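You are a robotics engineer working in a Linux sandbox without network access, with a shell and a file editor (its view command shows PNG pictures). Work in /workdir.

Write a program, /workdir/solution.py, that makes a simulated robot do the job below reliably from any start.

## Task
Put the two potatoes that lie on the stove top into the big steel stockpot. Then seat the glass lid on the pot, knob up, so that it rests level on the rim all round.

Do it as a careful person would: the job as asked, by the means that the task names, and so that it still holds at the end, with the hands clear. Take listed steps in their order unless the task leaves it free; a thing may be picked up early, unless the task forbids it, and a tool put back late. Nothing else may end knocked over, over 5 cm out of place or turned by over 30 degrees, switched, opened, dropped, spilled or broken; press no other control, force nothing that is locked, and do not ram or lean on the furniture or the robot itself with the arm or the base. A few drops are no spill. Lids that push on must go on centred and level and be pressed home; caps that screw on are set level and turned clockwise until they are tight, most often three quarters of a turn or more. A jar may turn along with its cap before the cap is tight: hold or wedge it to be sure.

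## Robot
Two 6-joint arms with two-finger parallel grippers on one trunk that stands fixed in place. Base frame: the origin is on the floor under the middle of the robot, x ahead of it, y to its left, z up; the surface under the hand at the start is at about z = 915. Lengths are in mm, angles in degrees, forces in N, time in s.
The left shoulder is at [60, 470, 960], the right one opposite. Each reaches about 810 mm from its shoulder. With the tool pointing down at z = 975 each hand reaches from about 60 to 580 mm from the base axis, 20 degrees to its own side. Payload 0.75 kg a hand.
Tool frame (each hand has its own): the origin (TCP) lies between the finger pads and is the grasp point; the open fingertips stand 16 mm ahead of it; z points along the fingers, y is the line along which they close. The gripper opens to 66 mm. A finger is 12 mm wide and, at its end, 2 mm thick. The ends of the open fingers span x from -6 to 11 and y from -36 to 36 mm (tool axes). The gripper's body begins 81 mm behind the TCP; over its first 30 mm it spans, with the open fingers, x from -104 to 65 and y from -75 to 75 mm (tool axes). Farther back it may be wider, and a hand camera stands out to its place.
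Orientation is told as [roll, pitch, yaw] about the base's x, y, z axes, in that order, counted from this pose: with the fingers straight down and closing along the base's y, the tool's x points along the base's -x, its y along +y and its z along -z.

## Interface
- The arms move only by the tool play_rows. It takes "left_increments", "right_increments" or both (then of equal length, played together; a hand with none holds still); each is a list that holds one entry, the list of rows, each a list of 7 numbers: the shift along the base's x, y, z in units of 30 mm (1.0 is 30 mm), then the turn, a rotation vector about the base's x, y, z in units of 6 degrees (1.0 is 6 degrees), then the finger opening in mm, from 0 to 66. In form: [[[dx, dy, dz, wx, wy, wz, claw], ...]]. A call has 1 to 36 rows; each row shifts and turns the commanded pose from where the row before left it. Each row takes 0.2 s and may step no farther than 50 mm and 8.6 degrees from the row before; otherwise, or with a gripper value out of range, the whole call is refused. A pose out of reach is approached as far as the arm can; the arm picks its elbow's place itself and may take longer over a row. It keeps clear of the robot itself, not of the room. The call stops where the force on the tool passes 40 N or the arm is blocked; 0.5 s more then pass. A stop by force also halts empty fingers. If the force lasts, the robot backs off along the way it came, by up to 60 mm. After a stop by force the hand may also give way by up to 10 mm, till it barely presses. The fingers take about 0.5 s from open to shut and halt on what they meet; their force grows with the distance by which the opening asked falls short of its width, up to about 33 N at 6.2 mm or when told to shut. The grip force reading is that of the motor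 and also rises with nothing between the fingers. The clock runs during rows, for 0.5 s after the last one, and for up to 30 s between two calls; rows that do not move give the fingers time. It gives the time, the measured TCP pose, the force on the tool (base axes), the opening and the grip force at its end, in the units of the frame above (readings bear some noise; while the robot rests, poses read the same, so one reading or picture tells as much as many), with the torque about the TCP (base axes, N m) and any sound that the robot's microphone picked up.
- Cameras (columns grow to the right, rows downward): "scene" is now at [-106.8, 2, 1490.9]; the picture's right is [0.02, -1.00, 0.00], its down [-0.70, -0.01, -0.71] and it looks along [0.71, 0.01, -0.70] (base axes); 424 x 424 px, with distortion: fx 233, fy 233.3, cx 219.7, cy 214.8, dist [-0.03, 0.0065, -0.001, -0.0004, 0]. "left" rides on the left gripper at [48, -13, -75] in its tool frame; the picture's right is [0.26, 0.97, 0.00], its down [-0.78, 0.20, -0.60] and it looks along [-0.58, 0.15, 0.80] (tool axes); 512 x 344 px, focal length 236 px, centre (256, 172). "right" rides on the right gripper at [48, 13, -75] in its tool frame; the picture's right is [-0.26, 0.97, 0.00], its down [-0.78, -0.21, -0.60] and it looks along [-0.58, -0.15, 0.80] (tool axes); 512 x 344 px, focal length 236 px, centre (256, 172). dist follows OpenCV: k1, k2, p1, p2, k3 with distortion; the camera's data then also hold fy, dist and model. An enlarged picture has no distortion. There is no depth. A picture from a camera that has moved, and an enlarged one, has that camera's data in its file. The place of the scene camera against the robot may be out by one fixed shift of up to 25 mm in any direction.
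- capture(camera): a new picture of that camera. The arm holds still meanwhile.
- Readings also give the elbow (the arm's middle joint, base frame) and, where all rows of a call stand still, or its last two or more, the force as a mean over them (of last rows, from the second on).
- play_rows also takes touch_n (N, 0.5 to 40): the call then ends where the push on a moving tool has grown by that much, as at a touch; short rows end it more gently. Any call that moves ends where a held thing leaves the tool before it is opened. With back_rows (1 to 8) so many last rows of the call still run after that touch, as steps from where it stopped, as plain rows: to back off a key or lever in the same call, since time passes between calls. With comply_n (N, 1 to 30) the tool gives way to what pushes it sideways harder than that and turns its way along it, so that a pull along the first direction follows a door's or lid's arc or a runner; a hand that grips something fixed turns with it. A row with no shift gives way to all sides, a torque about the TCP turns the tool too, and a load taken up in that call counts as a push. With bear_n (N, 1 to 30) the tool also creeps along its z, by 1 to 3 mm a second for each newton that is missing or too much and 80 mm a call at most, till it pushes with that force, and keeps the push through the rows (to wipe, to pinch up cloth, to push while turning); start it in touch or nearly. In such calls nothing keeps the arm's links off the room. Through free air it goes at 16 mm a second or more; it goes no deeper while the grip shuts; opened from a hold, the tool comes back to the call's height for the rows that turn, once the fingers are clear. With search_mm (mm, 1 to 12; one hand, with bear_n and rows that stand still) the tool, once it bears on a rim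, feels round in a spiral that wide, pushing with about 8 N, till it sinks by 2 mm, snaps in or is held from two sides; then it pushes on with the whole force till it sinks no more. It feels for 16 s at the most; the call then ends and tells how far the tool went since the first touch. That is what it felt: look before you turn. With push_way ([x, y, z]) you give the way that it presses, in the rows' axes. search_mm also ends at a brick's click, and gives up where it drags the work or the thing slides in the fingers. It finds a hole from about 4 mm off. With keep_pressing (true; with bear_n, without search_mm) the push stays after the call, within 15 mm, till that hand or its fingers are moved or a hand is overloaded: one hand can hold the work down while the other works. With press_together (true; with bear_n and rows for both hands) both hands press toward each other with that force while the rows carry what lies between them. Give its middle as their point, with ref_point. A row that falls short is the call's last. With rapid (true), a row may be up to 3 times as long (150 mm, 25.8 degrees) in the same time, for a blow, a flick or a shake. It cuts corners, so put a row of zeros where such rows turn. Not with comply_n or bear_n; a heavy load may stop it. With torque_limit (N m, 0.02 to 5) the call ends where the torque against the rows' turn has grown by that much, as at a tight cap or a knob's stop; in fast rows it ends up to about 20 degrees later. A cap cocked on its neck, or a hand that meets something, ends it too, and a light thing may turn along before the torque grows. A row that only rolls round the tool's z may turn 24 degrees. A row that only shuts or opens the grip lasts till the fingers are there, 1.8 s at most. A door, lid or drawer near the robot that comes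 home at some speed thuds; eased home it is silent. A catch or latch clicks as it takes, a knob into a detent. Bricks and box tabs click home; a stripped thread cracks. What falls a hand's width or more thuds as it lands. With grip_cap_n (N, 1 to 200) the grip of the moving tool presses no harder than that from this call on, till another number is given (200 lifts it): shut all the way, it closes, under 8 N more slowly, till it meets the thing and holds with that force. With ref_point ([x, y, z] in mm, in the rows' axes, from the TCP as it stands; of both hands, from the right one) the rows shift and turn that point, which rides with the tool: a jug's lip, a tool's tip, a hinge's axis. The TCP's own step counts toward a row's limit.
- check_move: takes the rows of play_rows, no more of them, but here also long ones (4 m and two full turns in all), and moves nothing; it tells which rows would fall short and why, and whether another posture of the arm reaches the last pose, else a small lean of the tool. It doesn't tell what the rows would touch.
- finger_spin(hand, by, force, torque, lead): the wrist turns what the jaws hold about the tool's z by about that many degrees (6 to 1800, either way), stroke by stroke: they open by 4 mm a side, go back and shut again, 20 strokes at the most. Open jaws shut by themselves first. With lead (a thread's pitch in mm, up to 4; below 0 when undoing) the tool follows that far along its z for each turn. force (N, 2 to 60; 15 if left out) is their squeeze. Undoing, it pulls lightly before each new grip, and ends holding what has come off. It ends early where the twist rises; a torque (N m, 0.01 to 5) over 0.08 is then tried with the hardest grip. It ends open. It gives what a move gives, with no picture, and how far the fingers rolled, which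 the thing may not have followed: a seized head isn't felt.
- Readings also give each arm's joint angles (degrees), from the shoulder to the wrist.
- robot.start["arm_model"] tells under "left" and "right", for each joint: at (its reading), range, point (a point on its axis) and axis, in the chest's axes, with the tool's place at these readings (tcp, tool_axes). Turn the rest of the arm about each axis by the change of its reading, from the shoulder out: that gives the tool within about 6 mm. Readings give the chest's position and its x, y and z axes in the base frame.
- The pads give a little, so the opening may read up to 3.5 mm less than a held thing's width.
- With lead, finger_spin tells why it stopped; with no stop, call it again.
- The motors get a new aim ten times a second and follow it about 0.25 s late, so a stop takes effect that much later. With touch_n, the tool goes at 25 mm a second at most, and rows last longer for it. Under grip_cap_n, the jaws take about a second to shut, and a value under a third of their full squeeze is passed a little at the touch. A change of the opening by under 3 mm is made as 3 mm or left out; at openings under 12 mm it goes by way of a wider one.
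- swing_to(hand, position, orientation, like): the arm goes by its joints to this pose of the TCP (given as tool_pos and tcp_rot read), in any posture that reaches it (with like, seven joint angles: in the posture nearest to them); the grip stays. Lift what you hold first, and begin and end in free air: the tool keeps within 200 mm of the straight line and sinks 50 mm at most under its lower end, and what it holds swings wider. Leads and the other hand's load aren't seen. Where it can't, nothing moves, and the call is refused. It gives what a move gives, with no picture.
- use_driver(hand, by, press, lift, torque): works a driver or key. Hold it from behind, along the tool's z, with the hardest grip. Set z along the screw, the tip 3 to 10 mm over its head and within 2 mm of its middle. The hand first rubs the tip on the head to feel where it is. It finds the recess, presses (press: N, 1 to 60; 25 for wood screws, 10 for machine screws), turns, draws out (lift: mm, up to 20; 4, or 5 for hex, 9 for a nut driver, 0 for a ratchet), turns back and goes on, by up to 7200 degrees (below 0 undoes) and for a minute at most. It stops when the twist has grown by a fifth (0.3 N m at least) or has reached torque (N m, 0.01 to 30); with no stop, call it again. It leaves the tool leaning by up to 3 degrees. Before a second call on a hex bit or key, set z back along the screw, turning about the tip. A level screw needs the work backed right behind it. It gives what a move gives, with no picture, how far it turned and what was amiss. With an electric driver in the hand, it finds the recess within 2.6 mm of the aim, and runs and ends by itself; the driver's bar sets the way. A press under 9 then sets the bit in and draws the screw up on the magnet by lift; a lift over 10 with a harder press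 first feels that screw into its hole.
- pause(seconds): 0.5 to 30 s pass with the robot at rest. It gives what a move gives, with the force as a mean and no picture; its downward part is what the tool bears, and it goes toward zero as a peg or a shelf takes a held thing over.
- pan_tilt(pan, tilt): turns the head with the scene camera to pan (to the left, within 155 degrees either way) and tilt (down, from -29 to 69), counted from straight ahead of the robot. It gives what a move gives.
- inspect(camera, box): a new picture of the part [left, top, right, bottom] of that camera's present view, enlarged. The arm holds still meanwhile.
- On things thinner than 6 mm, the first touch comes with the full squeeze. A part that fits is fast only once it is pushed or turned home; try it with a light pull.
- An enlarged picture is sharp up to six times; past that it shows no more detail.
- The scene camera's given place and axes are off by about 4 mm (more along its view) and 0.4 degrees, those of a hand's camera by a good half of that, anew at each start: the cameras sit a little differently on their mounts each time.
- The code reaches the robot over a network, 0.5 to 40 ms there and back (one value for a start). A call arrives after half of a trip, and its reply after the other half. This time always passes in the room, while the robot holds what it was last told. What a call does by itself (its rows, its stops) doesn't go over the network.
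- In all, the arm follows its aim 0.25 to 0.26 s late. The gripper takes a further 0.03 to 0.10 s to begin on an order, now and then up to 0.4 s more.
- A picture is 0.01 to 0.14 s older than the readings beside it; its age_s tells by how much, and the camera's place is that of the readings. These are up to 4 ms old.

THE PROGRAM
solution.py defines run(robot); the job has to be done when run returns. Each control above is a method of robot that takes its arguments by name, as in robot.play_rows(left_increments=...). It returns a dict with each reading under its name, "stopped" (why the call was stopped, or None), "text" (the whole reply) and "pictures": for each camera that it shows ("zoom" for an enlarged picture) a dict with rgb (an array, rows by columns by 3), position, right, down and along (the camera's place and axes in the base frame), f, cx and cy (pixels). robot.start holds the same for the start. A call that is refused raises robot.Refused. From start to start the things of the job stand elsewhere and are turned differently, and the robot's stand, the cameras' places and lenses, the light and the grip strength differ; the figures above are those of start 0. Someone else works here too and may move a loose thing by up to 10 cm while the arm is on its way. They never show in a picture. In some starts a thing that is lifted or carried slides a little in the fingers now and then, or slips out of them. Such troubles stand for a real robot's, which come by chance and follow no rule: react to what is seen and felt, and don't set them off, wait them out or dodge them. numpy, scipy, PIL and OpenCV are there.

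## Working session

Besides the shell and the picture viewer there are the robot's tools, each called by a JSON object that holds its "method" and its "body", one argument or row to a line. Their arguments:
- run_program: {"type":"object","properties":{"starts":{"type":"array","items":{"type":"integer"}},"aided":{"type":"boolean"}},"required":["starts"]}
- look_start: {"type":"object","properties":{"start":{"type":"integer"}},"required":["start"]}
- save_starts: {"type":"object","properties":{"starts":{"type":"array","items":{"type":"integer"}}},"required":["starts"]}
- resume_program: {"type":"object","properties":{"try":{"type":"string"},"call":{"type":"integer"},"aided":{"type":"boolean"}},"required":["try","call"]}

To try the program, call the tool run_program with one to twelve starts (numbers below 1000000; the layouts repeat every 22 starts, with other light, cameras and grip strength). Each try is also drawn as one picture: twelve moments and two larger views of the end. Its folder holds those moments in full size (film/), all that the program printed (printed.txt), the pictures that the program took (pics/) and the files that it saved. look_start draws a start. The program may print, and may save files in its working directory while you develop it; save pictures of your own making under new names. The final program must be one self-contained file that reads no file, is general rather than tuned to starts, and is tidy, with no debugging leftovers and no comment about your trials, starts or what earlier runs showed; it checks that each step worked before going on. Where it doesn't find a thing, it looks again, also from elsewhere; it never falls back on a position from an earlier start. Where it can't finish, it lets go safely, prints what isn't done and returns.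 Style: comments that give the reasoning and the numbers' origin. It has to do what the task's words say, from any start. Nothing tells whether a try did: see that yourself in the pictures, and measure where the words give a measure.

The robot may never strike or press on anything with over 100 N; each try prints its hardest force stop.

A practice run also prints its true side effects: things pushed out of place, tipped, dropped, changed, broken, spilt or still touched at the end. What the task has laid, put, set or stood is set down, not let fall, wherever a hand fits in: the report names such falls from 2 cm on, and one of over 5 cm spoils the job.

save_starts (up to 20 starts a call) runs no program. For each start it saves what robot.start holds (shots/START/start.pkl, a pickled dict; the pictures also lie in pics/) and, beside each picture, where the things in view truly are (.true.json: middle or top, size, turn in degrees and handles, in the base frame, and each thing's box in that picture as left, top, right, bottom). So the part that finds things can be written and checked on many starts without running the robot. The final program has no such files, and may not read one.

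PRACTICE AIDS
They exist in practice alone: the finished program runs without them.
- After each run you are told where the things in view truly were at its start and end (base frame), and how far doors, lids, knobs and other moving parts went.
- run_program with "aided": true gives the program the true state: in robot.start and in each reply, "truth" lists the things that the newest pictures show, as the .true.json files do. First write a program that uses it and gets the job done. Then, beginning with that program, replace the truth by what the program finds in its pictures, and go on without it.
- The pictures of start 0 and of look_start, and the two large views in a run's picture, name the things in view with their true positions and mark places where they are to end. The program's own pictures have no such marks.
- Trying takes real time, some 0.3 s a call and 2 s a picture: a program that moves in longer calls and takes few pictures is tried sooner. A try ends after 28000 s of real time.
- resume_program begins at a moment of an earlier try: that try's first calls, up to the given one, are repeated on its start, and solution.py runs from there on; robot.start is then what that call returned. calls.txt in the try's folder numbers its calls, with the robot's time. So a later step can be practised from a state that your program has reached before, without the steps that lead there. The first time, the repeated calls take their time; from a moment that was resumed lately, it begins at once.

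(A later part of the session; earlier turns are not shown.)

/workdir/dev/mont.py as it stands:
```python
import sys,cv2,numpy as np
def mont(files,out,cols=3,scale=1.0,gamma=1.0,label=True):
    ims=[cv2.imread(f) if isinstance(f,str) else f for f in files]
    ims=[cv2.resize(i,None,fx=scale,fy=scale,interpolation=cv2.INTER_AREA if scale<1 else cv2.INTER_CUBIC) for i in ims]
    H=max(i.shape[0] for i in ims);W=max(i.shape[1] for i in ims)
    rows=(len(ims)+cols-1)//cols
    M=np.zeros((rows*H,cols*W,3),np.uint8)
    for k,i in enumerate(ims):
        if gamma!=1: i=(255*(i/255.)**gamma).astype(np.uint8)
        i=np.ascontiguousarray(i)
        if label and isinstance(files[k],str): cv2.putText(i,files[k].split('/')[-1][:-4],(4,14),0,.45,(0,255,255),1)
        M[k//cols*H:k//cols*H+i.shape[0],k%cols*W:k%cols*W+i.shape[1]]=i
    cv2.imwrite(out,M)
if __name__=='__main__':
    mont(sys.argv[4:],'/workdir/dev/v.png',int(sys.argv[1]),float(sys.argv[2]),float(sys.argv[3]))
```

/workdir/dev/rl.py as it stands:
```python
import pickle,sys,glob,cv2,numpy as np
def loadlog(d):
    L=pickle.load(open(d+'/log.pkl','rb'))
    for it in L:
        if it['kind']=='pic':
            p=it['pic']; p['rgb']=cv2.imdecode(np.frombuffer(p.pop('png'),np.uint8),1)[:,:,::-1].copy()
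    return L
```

View /workdir/dev/v.png

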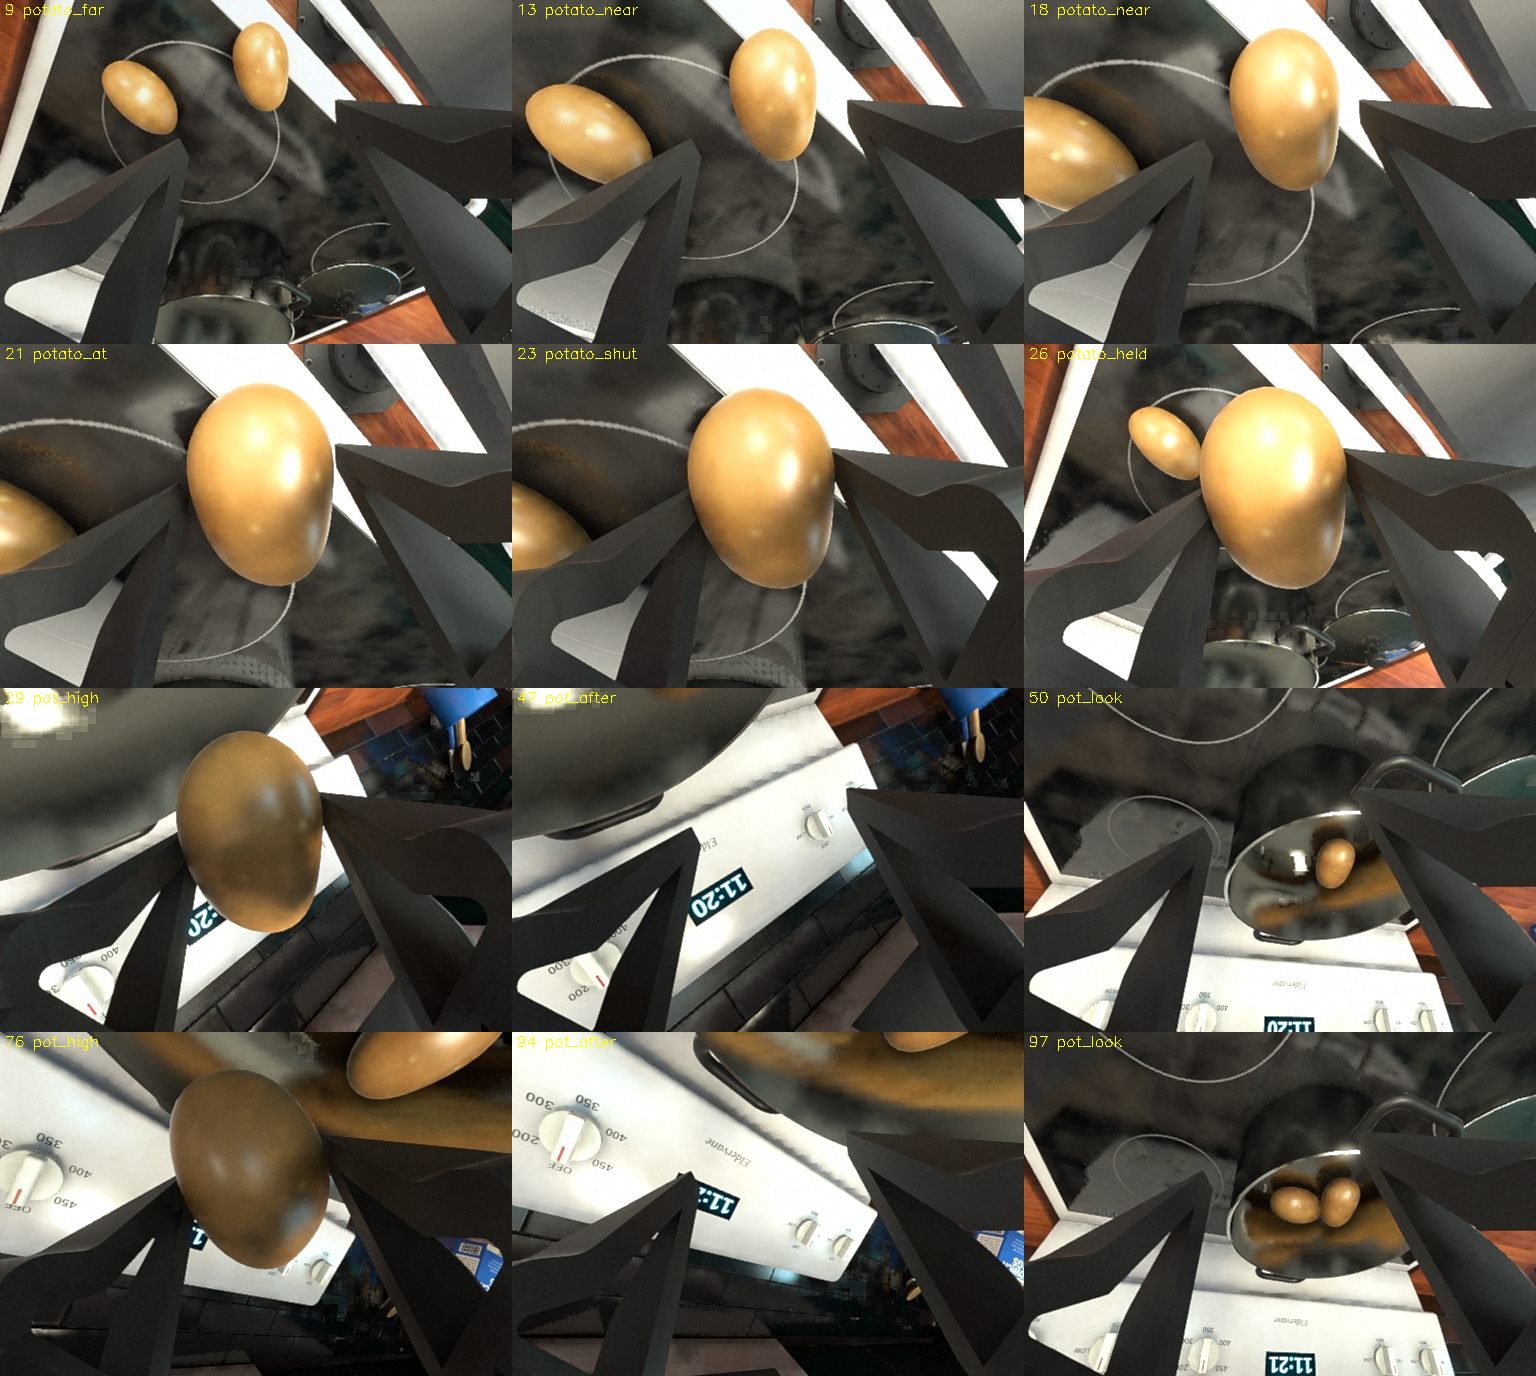

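{"method": "run_program", "body": {
  "starts": [1,5,13,16],
  "aided": true
}}

```text
start 1: the program ran to its end; ended at 182 s after 177 calls; force stops 18, the hardest at 40 N; side effects: none; picture: runs/010_start1/film.png
truly, at the start (base frame, mm): potato middle [590.0, -261.0, 936.0], turned -98.0 degrees; stockpot middle [593.0, -43.0, 978.0], turned -1.0 degrees; potato middle [377.0, -157.0, 939.0], turned -151.0 degrees; stockpot lid middle [458.0, 262.0, 940.0], turned 153.0 degrees; oven mitt middle [530.0, -465.0, 943.0]; vent fan button middle [587.0, -315.0, 1432.0], slid to -0.0 (shut 0.0, open 3.0); utensil unit top drawer middle [550.0, 579.0, 805.0], slid to 0.0 (shut 0.0, open 400.0)
truly, at the end (base frame, mm): stockpot middle [593.0, -43.0, 978.0], turned -1.0 degrees; stockpot lid middle [591.0, -44.0, 1065.0], turned 131.0 degrees; oven mitt middle [530.0, -465.0, 943.0]; vent fan button middle [587.0, -315.0, 1432.0], slid to -0.0 (shut 0.0, open 3.0)
truly, parts that move: vent fan button slides from 0 (shut) to 3 (open) mm: -0 at the start, -0 to -0 on the way, -0 at the end; utensil unit top drawer slides from 0 (shut) to 400 (open) mm: 0 at the start, 0 to 0 on the way, 0 at the end; cooktop light button slides from 0 (shut) to 3 (open) mm: -0 at the start, -0 to -0 on the way, -0 at the end; oven door turns from 0 (shut) to 88 (open) degrees: -0 at the start, -0 to -0 on the way, -0 at the end; oven knob turns from 0 (shut) to 300 (open) degrees: 0 at the start, 0 to 0 on the way, 0 at the end; back right burner knob turns from 0 (shut) to 270 (open) degrees: 0 at the start, 0 to 0 on the way, 0 at the end; back left burner knob turns from 0 (shut) to 270 (open) degrees: 0 at the start, 0 to 0 on the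 way, 0 at the end; front right burner knob turns from 0 (shut) to 270 (open) degrees: 0 at the start, 0 to 0 on the way, 0 at the end
13.6 1086.4] [27.4, -25.1, 6.6] 48.201945498002445
lower [ 540.4   15.1 1086.3] [25.7, -25.2, 7.2] 48.79961829499689
lower [ 540.5   14.5 1085.2] [12.0, -11.8, 11.1] 49.19999716572727
lower [ 540.7   14.4 1085.1] [13.4, -13.7, 18.9] 49.300074958441414
lower [ 540.8   14.6 1085.1] [13.7, -12.8, 21.9] 49.80006966923926
END lid [-55.  52.  25.] 0
lean 53.00000000000001 bend 42.43826068703907
knob True [ 0.4  0.3  1.2  0.2 -0.1  0.3]
opening 38.9
short 0
   [stopped] 154.7 stopped in row 1 (right hand): the force on the tool passed its limit at 40 N (the readings are from after the stop); the commanded pose is now the measured one
   [stopped] 155.9 stopped in row 1 (right hand): the force on the tool passed its limit at 40 N (the readings are from after the stop); the commanded pose is now the measured one
lid [597.0, -43.0, 1092.0] 1 tcp [ 593.4  -42.7 1113.6]
   [stopped] 157.6 stopped in row 3 (right hand): the force on the tool passed its limit at 40 N (the readings are from after the stop); the commanded pose is now the measured one
   [stopped] 158.7 stopped in row 3 (right hand): the force on the tool passed its limit at 40 N (the readings are from after the stop); the commanded pose is now the measured one
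   [stopped] 159.7 stopped in row 1 (right hand): the force on the tool passed its limit at 40 N (the readings are from after the stop); the commanded pose is now the measured one
   [stopped] 161.7 stopped in row 1 (right hand): the force on the tool passed its limit at 40 N (the readings are from after the stop); the commanded pose is now the measured one
False [ 1.8  0.5  4.   0.2 -0.1  0.1]
lid [595.0, -42.0, 1079.0] 2 tcp [ 591.2  -42.2 1101. ]
   [stopped] 163.4 stopped in row 1 (right hand): the force on the tool passed its limit at 40 N (the readings are from after the stop); the commanded pose is now the measured one
   [stopped] 164.5 stopped in row 2 (right hand): the force on the tool passed its limit at 40 N (the readings are from after the stop); the commanded pose is now the measured one
False [ 0.2  1.  -2.8  0.3  0.2 -0.2]
lower [ 588.   -43.7 1087.3] [12.9, 9.4, -6.4] 52.90006542441819
lower [ 587.5  -44.  1087. ] [29.4, 24.0, 5.9] 52.800258944601666
lower [ 588.1  -43.8 1086.6] [26.5, 22.5, 7.2] 53.5015028987392
lower [ 590.1  -43.2 1085.8] [17.6, 11.9, 18.0] 54.801404886233136
lower [ 590.1  -43.3 1085.7] [18.1, 13.3, 19.7] 55.10047294006658
lower [ 589.   -43.9 1085.7] [5.3, 4.5, 15.8] 54.700016966136744
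END lid [-2. -1. 25.] 0

start 5: the program ran to its end; ended at 171 s after 171 calls; force stops 8, the hardest at 40 N; side effects: none; picture: runs/010_start5/film.png
truly, at the start (base frame, mm): potato middle [485.0, -324.0, 936.0], turned -88.0 degrees; stockpot middle [491.0, -122.0, 978.0], turned 1.0 degrees; potato middle [331.0, -353.0, 939.0], turned 116.0 degrees; stockpot lid middle [400.0, 210.0, 940.0], turned 76.0 degrees; cooktop light button middle [537.0, -303.0, 1432.0], slid to -0.0 (shut 0.0, open 3.0); vent fan button middle [537.0, -365.0, 1432.0], slid to -0.0 (shut 0.0, open 3.0); microwave start button middle [537.0, -303.0, 1497.0], slid to -0.0 (shut 0.0, open 3.0); microwave stop button middle [537.0, -365.0, 1497.0], slid to -0.0 (shut 0.0, open 3.0); utensil unit top drawer middle [500.0, 529.0, 805.0], slid to 0.0 (shut 0.0, open 400.0); oven mitt middle [480.0, -515.0, 943.0]
truly, at the end (base frame, mm): stockpot middle [491.0, -122.0, 978.0], turned 1.0 degrees; stockpot lid middle [494.0, -130.0, 1065.0], turned 53.0 degrees; oven mitt middle [480.0, -515.0, 943.0]; vent fan button middle [537.0, -365.0, 1432.0], slid to -0.0 (shut 0.0, open 3.0); cooktop light button middle [537.0, -303.0, 1432.0], slid to -0.0 (shut 0.0, open 3.0); utensil unit top drawer middle [500.0, 529.0, 805.0], slid to 0.0 (shut 0.0, open 400.0)
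truly, parts that move: cooktop light button slides from 0 (shut) to 3 (open) mm: -0 at the start, -0 to -0 on the way, -0 at the end; vent fan button slides from 0 (shut) to 3 (open) mm: -0 at the start, -0 to -0 on the way, -0 at the end; microwave start button slides from 0 (shut) to 3 (open) mm: -0 at the start, -0 to -0 on the way, -0 at the end; microwave stop button slides from 0 (shut) to 3 (open) mm: -0 at the start, -0 to -0 on the way, -0 at the end; utensil unit top drawer slides from 0 (shut) to 400 (open) mm: 0 at the start, 0 to 0 on the way, 0 at the end; oven knob turns from 0 (shut) to 300 (open) degrees: 0 at the start, 0 to 0 on the way, 0 at the end; back right burner knob turns from 0 (shut) to 270 (open) degrees: 0 at the start, 0 to 0 on the way, 0 at the end; front right burner knob turns from 0 (shut) to 270 (open) degrees: 0 at the start, 0 to 0 on the way, 0 at the end
stopped] 110.2 stopped in row 3 (left hand): the force on the tool passed its limit at 40 N (the readings are from after the stop); the commanded pose is now the measured one
   [stopped] 111.3 stopped in row 4 (left hand): the force on the tool passed its limit at 40 N (the readings are from after the stop); the commanded pose is now the measured one
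   [stopped] 112.5 stopped in row 2 (left hand): the force on the tool passed its limit at 40 N (the readings are from after the stop); the commanded pose is now the measured one
   [stopped] 113.6 stopped in row 1 (left hand): the force on the tool passed its limit at 40 N (the readings are from after the stop); the commanded pose is now the measured one
   [stopped] 115.1 stopped in row 1 (left hand): the force on the tool passed its limit at 40 N (the readings are from after the stop); the commanded pose is now the measured one
False [-1.1  0.1  0.3 -0.3  0.   0. ]
lid [450.0, -67.0, 1078.0] 0 tcp [ 445.5  -68.5 1097.3]
   [stopped] 116.4 stopped in row 2 (left hand): the force on the tool passed its limit at 40 N (the readings are from after the stop); the commanded pose is now the measured one
   [stopped] 118.0 stopped in row 1 (left hand): the force on the tool passed its limit at 40 N (the readings are from after the stop); the commanded pose is now the measured one
True [-0.5  1.   0.8 -0.1  0.  -0. ]
lower [ 446.9  -67.4 1084. ] [8.2, -10.7, 7.7] 47.70118687370441
lower [ 446.8  -68.4 1083.9] [16.3, -22.5, 1.9] 48.101045540063915
lower [ 445.9  -67.6 1084. ] [22.5, -31.1, 7.3] 48.10033246345213
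lower [ 444.9  -68.2 1084.6] [19.5, -28.2, 9.3] 48.999221249067446
lower [ 445.3  -67.6 1083.4] [-0.8, 1.6, 4.4] 49.00067736405129
lower [ 446.8  -68.3 1083. ] [12.4, -15.9, 20.9] 49.90006656008068
END lid [-42.  54.  25.] 0
lean 35.0 bend 58.65532873374463
knob True [-0.5  0.5  0.9  0.2  0.1  0. ]
opening 41.1
short 0
lid [495.0, -126.0, 1091.0] 0 tcp [ 489.5 -123.  1112.5]
True [-0.8 -1.   0.4 -0.5 -0.2 -0.1]
lid [490.0, -123.0, 1076.0] 1 tcp [ 484.7 -120.  1097.4]
True [-0.9 -1.1  0.4 -0.3 -0.3 -0.3]
lower [ 486.1 -120.5 1087.5] [20.2, 16.7, 4.7] 35.09959612901723
lower [ 485.  -121.  1086.8] [19.3, 14.6, 4.9] 35.70110143695261
lower [ 484.8 -120.2 1086.3] [-4.0, -5.7, 2.7] 35.70114050168057
lower [ 486.7 -118.6 1086. ] [-2.9, -0.4, 11.2] 36.40173384504189
lower [ 487.2 -118.2 1085.6] [9.4, 5.9, 25.9] 36.70008126485097
lower [ 486.  -118.9 1078.7] [10.4, 8.3, 29.9] 36.4059421915539
END lid [ 3. -8. 25.] 0

start 13: the program ran to its end; ended at 178 s after 184 calls; force stops 5, the hardest at 40 N; side effects: none; picture: runs/010_start13/film.png
truly, at the start (base frame, mm): potato middle [600.0, -278.0, 936.0], turned -2.0 degrees; stockpot middle [543.0, -80.0, 978.0], turned 90.0 degrees; potato middle [544.0, -363.0, 939.0], turned -3.0 degrees; stockpot lid middle [591.0, 220.0, 940.0], turned -162.0 degrees; oven mitt middle [530.0, -515.0, 943.0]; vent fan button middle [587.0, -365.0, 1432.0], slid to -0.0 (shut 0.0, open 3.0); cooktop light button middle [587.0, -303.0, 1432.0], slid to -0.0 (shut 0.0, open 3.0); utensil unit top drawer middle [550.0, 529.0, 805.0], slid to 0.0 (shut 0.0, open 400.0)
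truly, at the end (base frame, mm): stockpot middle [543.0, -80.0, 978.0], turned 90.0 degrees; stockpot lid middle [534.0, -77.0, 1065.0], turned 170.0 degrees; oven mitt middle [530.0, -515.0, 943.0]; vent fan button middle [587.0, -365.0, 1432.0], slid to -0.0 (shut 0.0, open 3.0); cooktop light button middle [587.0, -303.0, 1432.0], slid to -0.0 (shut 0.0, open 3.0)
truly, parts that move: vent fan button slides from 0 (shut) to 3 (open) mm: -0 at the start, -0 to -0 on the way, -0 at the end; cooktop light button slides from 0 (shut) to 3 (open) mm: -0 at the start, -0 to -0 on the way, -0 at the end; utensil unit top drawer slides from 0 (shut) to 400 (open) mm: 0 at the start, 0 to 0 on the way, 0 at the end; front right burner knob turns from 0 (shut) to 270 (open) degrees: 0 at the start, 0 to 0 on the way, 0 at the end; back right burner knob turns from 0 (shut) to 270 (open) degrees: 0 at the start, 0 to 0 on the way, 0 at the end; microwave stop button slides from 0 (shut) to 3 (open) mm: -0 at the start, -0 to -0 on the way, -0 at the end; microwave start button slides from 0 (shut) to 3 (open) mm: -0 at the start, -0 to -0 on the way, -0 at the end; oven knob turns from 0 (shut) to 300 (open) degrees: 0 at the start, 0 to 0 on the way, 0 at the end
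3, 10.2]), array([-13.5,  76.3,   5.2])]
look [ 426.3 -174.2 1120.     4.     0.     0. ]
inside [(array([ 60., -15., -99.]), 50.0), (array([ 30.,  56., -96.]), 18.0)]
lean 53.99999999999999 bend 7.3544726017858775
knob True [-0.4  0.8  0.7  0.4  0.   0.1]
opening 40.9
short 46
   [stopped] 113.1 stopped in row 1 (left hand): the force on the tool passed its limit at 40 N (the readings are from after the stop); the commanded pose is now the measured one
lid [513.0, -51.0, 1097.0] 1 tcp [ 512.5  -44.4 1115.9]
   [stopped] 115.0 stopped in row 3 (left hand): the force on the tool passed its limit at 40 N (the readings are from after the stop); the commanded pose is now the measured one
   [stopped] 116.1 stopped in row 2 (left hand): the force on the tool passed its limit at 40 N (the readings are from after the stop); the commanded pose is now the measured one
False [ 0.7 -5.6 10.1  2.2  0.1 -0. ]
lid [513.0, -51.0, 1089.0] 4 tcp [ 512.8  -44.4 1107.1]
   [stopped] 121.1 stopped in row 4 (left hand): the force on the tool passed its limit at 40 N (the readings are from after the stop); the commanded pose is now the measured one
True [ 0.2  0.3  0.9 -0.  -0.1 -0. ]
lower [ 512.1  -38.8 1085. ] [24.9, -28.2, 4.7] 54.100014676632895
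lower [ 512.   -38.8 1085.1] [24.7, -27.4, 4.9] 54.20003148128703
lower [ 512.   -36.9 1085.4] [24.3, -25.3, 5.3] 54.59873501547894
lower [ 511.9  -38.3 1083.6] [7.6, -7.4, 12.0] 55.000115251493774
lower [ 512.4  -38.9 1083.6] [3.4, -3.9, 10.5] 55.400942442488386
lower [ 512.4  -38.9 1083.6] [0.0, 0.3, 13.3] 55.40029253632326
END lid [-31.  34.  25.] 0
lean 36.99999999999999 bend 63.78078807388827
knob False [-0.3  1.3  1.6  0.5 -0.3 -0.3]
opening 39.7
short 0
lid [539.0, -76.0, 1091.0] 1 tcp [ 542.5  -80.9 1113.1]
   [stopped] 158.7 stopped in row 3 (right hand): the force on the tool passed its limit at 40 N (the readings are from after the stop); the commanded pose is now the measured one
True [ 0.1 -0.9 -0.3 -0.   0.1  0. ]
lid [543.0, -80.0, 1075.0] 1 tcp [ 546.6  -85.8 1096.7]
False [-1.3 -1.   4.5  0.4  0.1 -0.3]
lower [ 548.3  -85.3 1086.7] [14.6, 12.7, 16.3] 37.60400267585631
lower [ 545.4  -87.6 1086.8] [24.8, 20.5, 9.2] 37.20286418831569
lower [ 545.4  -87.9 1086.4] [16.9, 13.3, 17.9] 37.603588757608364
lower [ 546.1  -87.7 1086.4] [11.0, 7.3, 20.7] 37.90151715303789
lower [ 546.5  -87.3 1086.2] [11.7, 9.7, 25.9] 38.49940919855573
lower [ 547.   -86.8 1085.8] [14.4, 10.1, 32.9] 38.803360267589014
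END lid [-9.  3. 25.] 0

start 16: the program ran to its end; ended at 191 s after 192 calls; force stops 17, the hardest at 40 N; side effects: none; picture: runs/010_start16/film.png
truly, at the start (base frame, mm): potato middle [593.0, -261.0, 936.0], turned 65.0 degrees; stockpot middle [541.0, -30.0, 978.0], turned 90.0 degrees; potato middle [382.0, -158.0, 939.0], turned -179.0 degrees; stockpot lid middle [521.0, 210.0, 940.0], turned 0.0 degrees; oven mitt middle [530.0, -465.0, 943.0]; vent fan button middle [587.0, -315.0, 1432.0], slid to -0.0 (shut 0.0, open 3.0); utensil unit top drawer middle [550.0, 579.0, 805.0], slid to 0.0 (shut 0.0, open 400.0)
truly, at the end (base frame, mm): stockpot middle [541.0, -30.0, 978.0], turned 90.0 degrees; stockpot lid middle [542.0, -30.0, 1065.0], turned -18.0 degrees; oven mitt middle [530.0, -465.0, 943.0]; vent fan button middle [587.0, -315.0, 1432.0], slid to -0.0 (shut 0.0, open 3.0)
truly, parts that move: vent fan button slides from 0 (shut) to 3 (open) mm: -0 at the start, -0 to -0 on the way, -0 at the end; utensil unit top drawer slides from 0 (shut) to 400 (open) mm: 0 at the start, 0 to 0 on the way, 0 at the end; cooktop light button slides from 0 (shut) to 3 (open) mm: -0 at the start, -0 to -0 on the way, -0 at the end; oven door turns from 0 (shut) to 88 (open) degrees: -0 at the start, -0 to -0 on the way, -0 at the end; oven knob turns from 0 (shut) to 300 (open) degrees: 0 at the start, 0 to 0 on the way, 0 at the end; back left burner knob turns from 0 (shut) to 270 (open) degrees: 0 at the start, 0 to 0 on the way, 0 at the end; back right burner knob turns from 0 (shut) to 270 (open) degrees: 0 at the start, 0 to 0 on the way, 0 at the end; microwave turntable turns from 0 (shut) to 360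 (open) degrees: 0 at the start, 0 to 0 on the way, 0 at the end
ter the stop); the commanded pose is now the measured one
True [-0.4 -0.8 -0.9  0.3  0.2 -0. ]
lower [ 531.8   -9.1 1088.1] [17.5, -19.3, 17.0] 51.50027749290454
lower [ 531.7   -9.  1088.1] [17.7, -19.2, 17.1] 51.799466418423215
lower [ 530.7   -7.5 1088.2] [18.6, -18.3, 19.1] 51.801098709859616
lower [ 530.5   -7.2 1088.2] [8.1, -11.2, 17.2] 51.90243723652297
lower [ 530.5   -7.  1088. ] [6.9, -9.2, 21.0] 52.70165183860348
lower [ 530.8   -7.4 1088. ] [-2.2, 1.8, 21.4] 52.901230800563646
END lid [-13.  13.  25.] 0
lean 45.00000000000001 bend 53.66749644244602
knob False [-0.8 -0.8  2.7  0.2  0.4 -0.2]
opening 39.6
short 0
   [stopped] 162.6 stopped in row 2 (right hand): the force on the tool passed its limit at 40 N (the readings are from after the stop); the commanded pose is now the measured one
   [stopped] 163.6 stopped in row 1 (right hand): the force on the tool passed its limit at 40 N (the readings are from after the stop); the commanded pose is now the measured one
   [stopped] 165.4 stopped in row 1 (right hand): the force on the tool passed its limit at 40 N (the readings are from after the stop); the commanded pose is now the measured one
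lid [548.0, -34.0, 1087.0] 1 tcp [ 540.8  -30.4 1109.8]
   [stopped] 167.4 stopped in row 3 (right hand): the force on the tool passed its limit at 40 N (the readings are from after the stop); the commanded pose is now the measured one
   [stopped] 168.5 stopped in row 2 (right hand): the force on the tool passed its limit at 40 N (the readings are from after the stop); the commanded pose is now the measured one
   [stopped] 169.9 stopped in row 2 (right hand): the force on the tool passed its limit at 40 N (the readings are from after the stop); the commanded pose is now the measured one
   [stopped] 171.2 stopped in row 1 (right hand): the force on the tool passed its limit at 40 N (the readings are from after the stop); the commanded pose is now the measured one
False [-3.1  1.  -7.1 -0.6  0.3  0.2]
lid [538.0, -29.0, 1067.0] 0 tcp [ 530.7  -25.4 1089.9]
True [-0.7  0.1  0.5  0.   0.1 -0.1]
lower [ 533.5  -26.6 1089.3] [19.2, 19.2, 0.7] 45.000061603729996
lower [ 533.4  -27.9 1091. ] [25.4, 23.8, 8.8] 46.100038294659726
lower [ 534.1  -27.7 1087.3] [14.3, 12.4, 16.7] 46.200753096944716
lower [ 534.1  -26.8 1087. ] [12.9, 9.6, 19.3] 46.500570514500254
lower [ 534.   -26.9 1087. ] [18.7, 15.2, 24.3] 46.80055796599751
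lower [ 533.9  -27.1 1086.8] [16.7, 15.7, 30.6] 47.20057511530704
END lid [ 1.  0. 25.] 0
```

```bash
cd /workdir && cut -c1-170 runs/010_start13/printed.txt | sed 's/stopped in row.*//' | head -90
```

```text
grasp True [-0.6  0.5  0.6  0.   0.   0. ]
opening 50.0
high True [1.3 0.  1.4 0.2 0.2 0.4]
down True [-0.9 -1.3 -0.7 -0.4  0.   0.1] [-22.9, -19.0, -10.5]
down True [ 1.7 -0.5 -0.8  0.2 -0.1 -0.3] [-24.6, -21.1, -9.3]
down True [ 0.3 -1.1  0.   0.1  0.2  0. ] [-26.0, -21.8, -6.9]
pot [0. 0. 0.] held err [array([-4.5,  8.9,  0.4])]
look [ 426.3 -174.2 1120.     4.     0.     0. ]
inside [(array([ 48.,  33., -96.]), 38.0)]
grasp True [-0.9 -1.  -0.1 -0.2  0.1 -0.1]
opening 55.5
high False [-0.7  1.4  1.7  0.4 -0.1 -0.2]
down False [-0.4 -1.4 -5.7 -0.6 -0.1  0.3] [4.9, 5.5, -6.7]
down True [ 0.9  0.5  0.5  0.1 -0.2 -0. ] [-22.0, -22.0, -9.6]
down False [ -4.4   3.5 -17.3  -1.9   0.7   0.4] [-8.5, -9.5, 0.4]
pot [0. 0. 0.] held err [array([-4.5, 14.3, 10.2]), array([-13.5,  76.3,   5.2])]
look [ 426.3 -174.2 1120.     4.     0.     0. ]
inside [(array([ 60., -15., -99.]), 50.0), (array([ 30.,  56., -96.]), 18.0)]
lean 53.99999999999999 bend 7.3544726017858775
knob True [-0.4  0.8  0.7  0.4  0.   0.1]
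opening 40.9
short 46
   [stopped] 113.1 
lid [513.0, -51.0, 1097.0] 1 tcp [ 512.5  -44.4 1115.9]
   [stopped] 115.0 
   [stopped] 116.1 
False [ 0.7 -5.6 10.1  2.2  0.1 -0. ]
lid [513.0, -51.0, 1089.0] 4 tcp [ 512.8  -44.4 1107.1]
   [stopped] 121.1 
True [ 0.2  0.3  0.9 -0.  -0.1 -0. ]
lower [ 512.1  -38.8 1085. ] [24.9, -28.2, 4.7] 54.100014676632895
lower [ 512.   -38.8 1085.1] [24.7, -27.4, 4.9] 54.20003148128703
lower [ 512.   -36.9 1085.4] [24.3, -25.3, 5.3] 54.59873501547894
lower [ 511.9  -38.3 1083.6] [7.6, -7.4, 12.0] 55.000115251493774
lower [ 512.4  -38.9 1083.6] [3.4, -3.9, 10.5] 55.400942442488386
lower [ 512.4  -38.9 1083.6] [0.0, 0.3, 13.3] 55.40029253632326
END lid [-31.  34.  25.] 0
lean 36.99999999999999 bend 63.78078807388827
knob False [-0.3  1.3  1.6  0.5 -0.3 -0.3]
opening 39.7
short 0
lid [539.0, -76.0, 1091.0] 1 tcp [ 542.5  -80.9 1113.1]
   [stopped] 158.7 
True [ 0.1 -0.9 -0.3 -0.   0.1  0. ]
lid [543.0, -80.0, 1075.0] 1 tcp [ 546.6  -85.8 1096.7]
False [-1.3 -1.   4.5  0.4  0.1 -0.3]
lower [ 548.3  -85.3 1086.7] [14.6, 12.7, 16.3] 37.60400267585631
lower [ 545.4  -87.6 1086.8] [24.8, 20.5, 9.2] 37.20286418831569
lower [ 545.4  -87.9 1086.4] [16.9, 13.3, 17.9] 37.603588757608364
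lower [ 546.1  -87.7 1086.4] [11.0, 7.3, 20.7] 37.90151715303789
lower [ 546.5  -87.3 1086.2] [11.7, 9.7, 25.9] 38.49940919855573
lower [ 547.   -86.8 1085.8] [14.4, 10.1, 32.9] 38.803360267589014
END lid [-9.  3. 25.] 0
```

```bash
cd /workdir && cut -c1-170 runs/010_start1/printed.txt | sed 's/stopped in row.*//' | head -60; cat dev/moves.py
```

```text
grasp True [ 0.4 -1.2  0.7  0.2  0.  -0. ]
opening 51.2
   [stopped] 21.4 
high True [-0.2 -0.9  0.8 -0.  -0.  -0.3]
down True [-0.5 -0.7  0.9 -0.   0.1  0.3] [2.4, 3.8, 4.4]
down True [-1.2 -1.3  1.4  0.4 -0.  -0.2] [-23.4, -22.1, -6.0]
down True [-1.4 -1.1 -1.2  0.1 -0.  -0.2] [-27.6, -23.0, -5.7]
pot [0. 0. 0.] held err [array([ 3.5, -2.8, -2.3])]
   [stopped] 29.8 
look [ 475.9 -136.8 1120.    20.     0.     0. ]
inside [(array([ 49.,  31., -96.]), -118.0)]
grasp True [-1.   1.  -0.6 -0.  -0.1  0.2]
opening 55.4
   [stopped] 70.0 
   [stopped] 71.7 
high True [-0.1 -0.8  0.2 -0.1  0.1  0.2]
down False [-2.   0.3 -4.7 -0.6 -0.4 -0.6] [-27.0, -18.1, -8.3]
down True [ 0.1 -0.7  0.3  0.2  0.1  0.4] [-26.9, -19.6, -6.9]
down False [-3.  -1.  -4.2 -0.9  0.3 -0.1] [-16.0, -8.7, 1.0]
pot [0. 0. 0.] held err [array([-0.8, -2.1, -3.5]), array([ 50.2, -33.1,  -8.5])]
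   [stopped] 84.2 
look [ 475.9 -136.8 1120.    20.     0.     0. ]
inside [(array([  1.,  72., -99.]), 180.0), (array([ 53.,  27., -96.]), -110.0)]
lean 48.0 bend 7.934038363409377
knob True [ 0.7  1.   0.8  0.1 -0.1 -0.3]
opening 40.9
short 75
   [stopped] 116.2 
lid [537.0, 5.0, 1090.0] 1 tcp [ 539.4    9.  1109.5]
   [stopped] 117.8 
   [stopped] 119.2 
   [stopped] 120.3 
   [stopped] 122.4 
False [-0.4  0.5  1.5  0.   0.1 -0.1]
lid [539.0, 9.0, 1078.0] 2 tcp [ 541.    13.5 1098.5]
True [-0.3  0.6 -1.3 -0.4  0.1 -0.2]
lower [ 540.    12.9 1087.1] [27.4, -27.8, 7.0] 48.20083801665884
lower [ 540.2   13.6 1086.4] [27.4, -25.1, 6.6] 48.201945498002445
lower [ 540.4   15.1 1086.3] [25.7, -25.2, 7.2] 48.79961829499689
lower [ 540.5   14.5 1085.2] [12.0, -11.8, 11.1] 49.19999716572727
lower [ 540.7   14.4 1085.1] [13.4, -13.7, 18.9] 49.300074958441414
lower [ 540.8   14.6 1085.1] [13.7, -12.8, 21.9] 49.80006966923926
END lid [-55.  52.  25.] 0
lean 53.00000000000001 bend 42.43826068703907
knob True [ 0.4  0.3  1.2  0.2 -0.1  0.3]
opening 38.9
short 0
   [stopped] 154.7 
   [stopped] 155.9 
lid [597.0, -43.0, 1092.0] 1 tcp [ 593.4  -42.7 1113.6]
   [stopped] 157.6 
   [stopped] 158.7 
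   [stopped] 159.7 
   [stopped] 161.7 
False [ 1.8  0.5  4.   0.2 -0.1  0.1]
lid [595.0, -42.0, 1079.0] 2 tcp [ 591.2  -42.2 1101. ]
   [stopped] 163.4 
   [stopped] 164.5 
False [ 0.2  1.  -2.8  0.3  0.2 -0.2]
lower [ 588.   -43.7 1087.3] [12.9, 9.4, -6.4] 52.90006542441819
import sys; sys.path.insert(0,'dev')
from rl import *
exec(open('src/a_geometry.py').read())
np.set_printoptions(precision=1,suppress=True,linewidth=200)
L=pickle.load(open(sys.argv[1]+'/log.pkl','rb')); rng=[tuple(map(float,a.split('-'))) for a in sys.argv[2:]]
for it in L:
    if it['kind']!='play_rows': continue
    r=it['read']; t=r['time']
    if not any(a<=t<=b for a,b in rng): continue
    h=[k for k in it['kw'] if 'incr' in k][0].split('_')[0]; rows=np.array(it['kw'][h+'_increments'][0])
    p=pose_of(h,np.array(r[h+'_tool_pos']),Rotation.from_euler('xyz',r[h+'_tcp_rot'],degrees=True).as_matrix()@TOOL_DOWN)
    F=np.array(r[h+'_ft_force'])
    print(t,h[0],len(rows),rows[:,:3].sum(0)*30,'->',p,'span %.0f'%span_of(h,p),'|F| %.0f'%np.linalg.norm(F),'Fz',F[2],'q',r[h+'_joint angles'][1:4:2],'op',r[h+'_opening'],'STOP' if r['stopped'] else '')
```

```bash
cd /workdir && cat > dev/show.py <<'E'
import sys; sys.path.insert(0,'dev')
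from rl import *
from mont import mont
# show.py cols scale gamma cam tags runs...
cols,scale,gamma=int(sys.argv[1]),float(sys.argv[2]),float(sys.argv[3]); cam=sys.argv[4]; tags=sys.argv[5].split(',')
ims=[]
for d in sys.argv[6:]:
    L=loadlog(d); seen={}
    for i,it in enumerate(L):
        if it['kind']!='pic' or (cam!='any' and (it['cam']=='scene')!=(cam=='scene')): continue
        k=seen[it['tag']]=seen.get(it['tag'],-1)+1
        if it['tag'] in tags or f"{it['tag']}:{k}" in tags:
            im=np.ascontiguousarray(it['pic']['rgb'][:,:,::-1]); cv2.putText(im,f"{d.split('_')[-1]} {i} {it['tag']}",(4,14),0,.5,(0,255,255),1); ims.append(im)
mont(ims,'dev/v.png',cols,scale,gamma)
E
python dev/show.py 4 1 1 scene survey:0,pot:0,lid,lid_hover:1 runs/010_start1 runs/010_start5 runs/010_start13 runs/010_start16
```

```text
(no output)
```

View /workdir/dev/v.png

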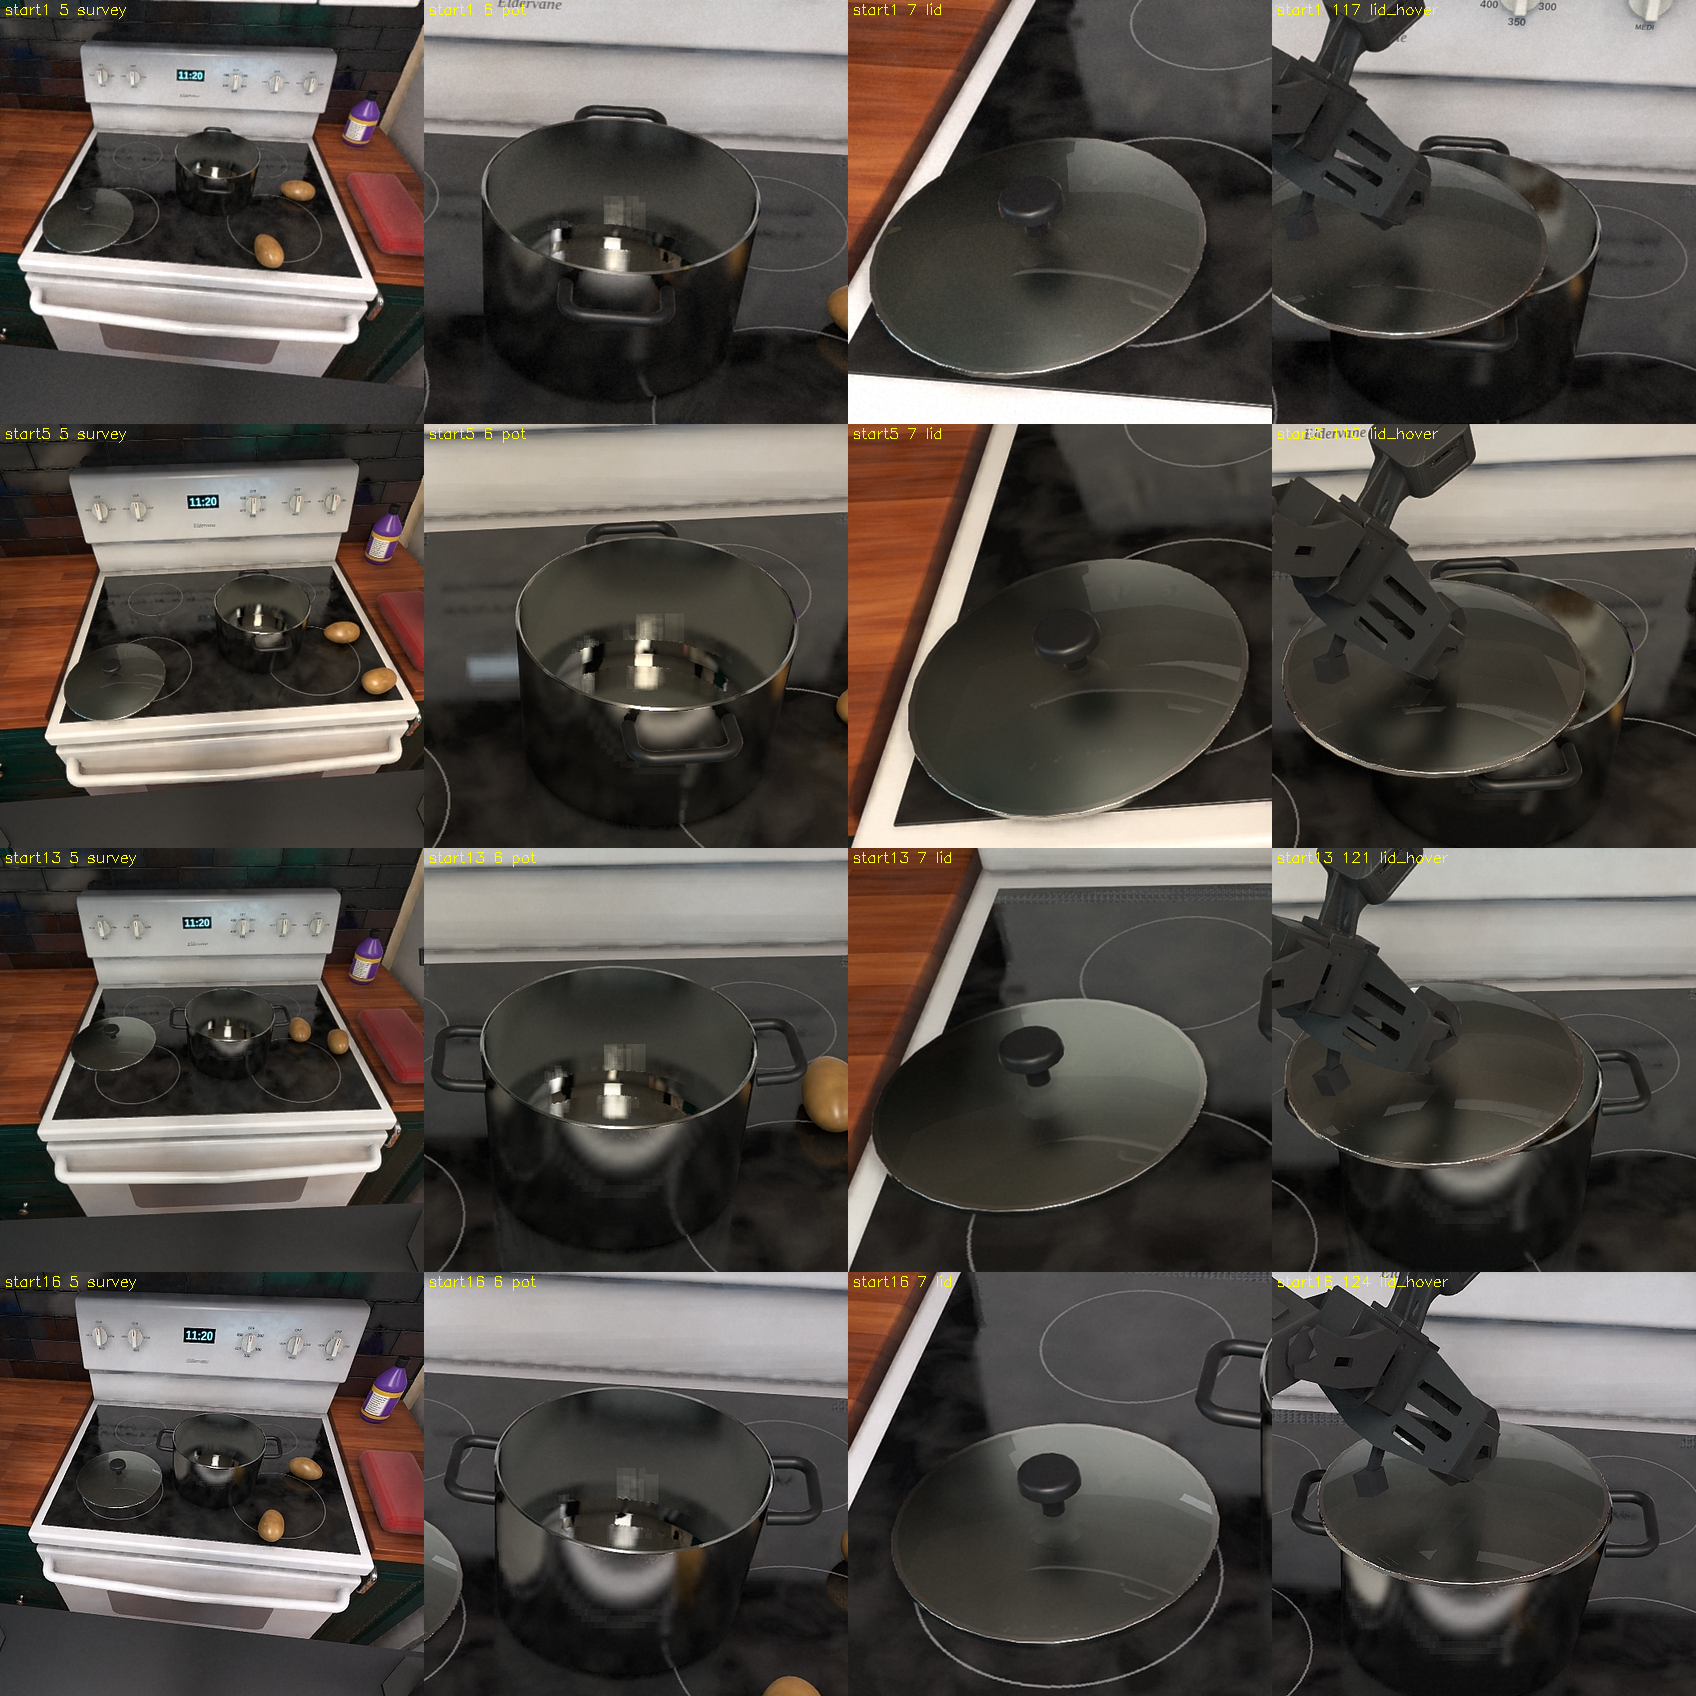

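```bash
cd /workdir && python dev/show.py 4 0.85 0.8 hand knob_far,knob_near,knob_at runs/010_start1 runs/010_start5 runs/010_start13
```

```text
(no output)
```

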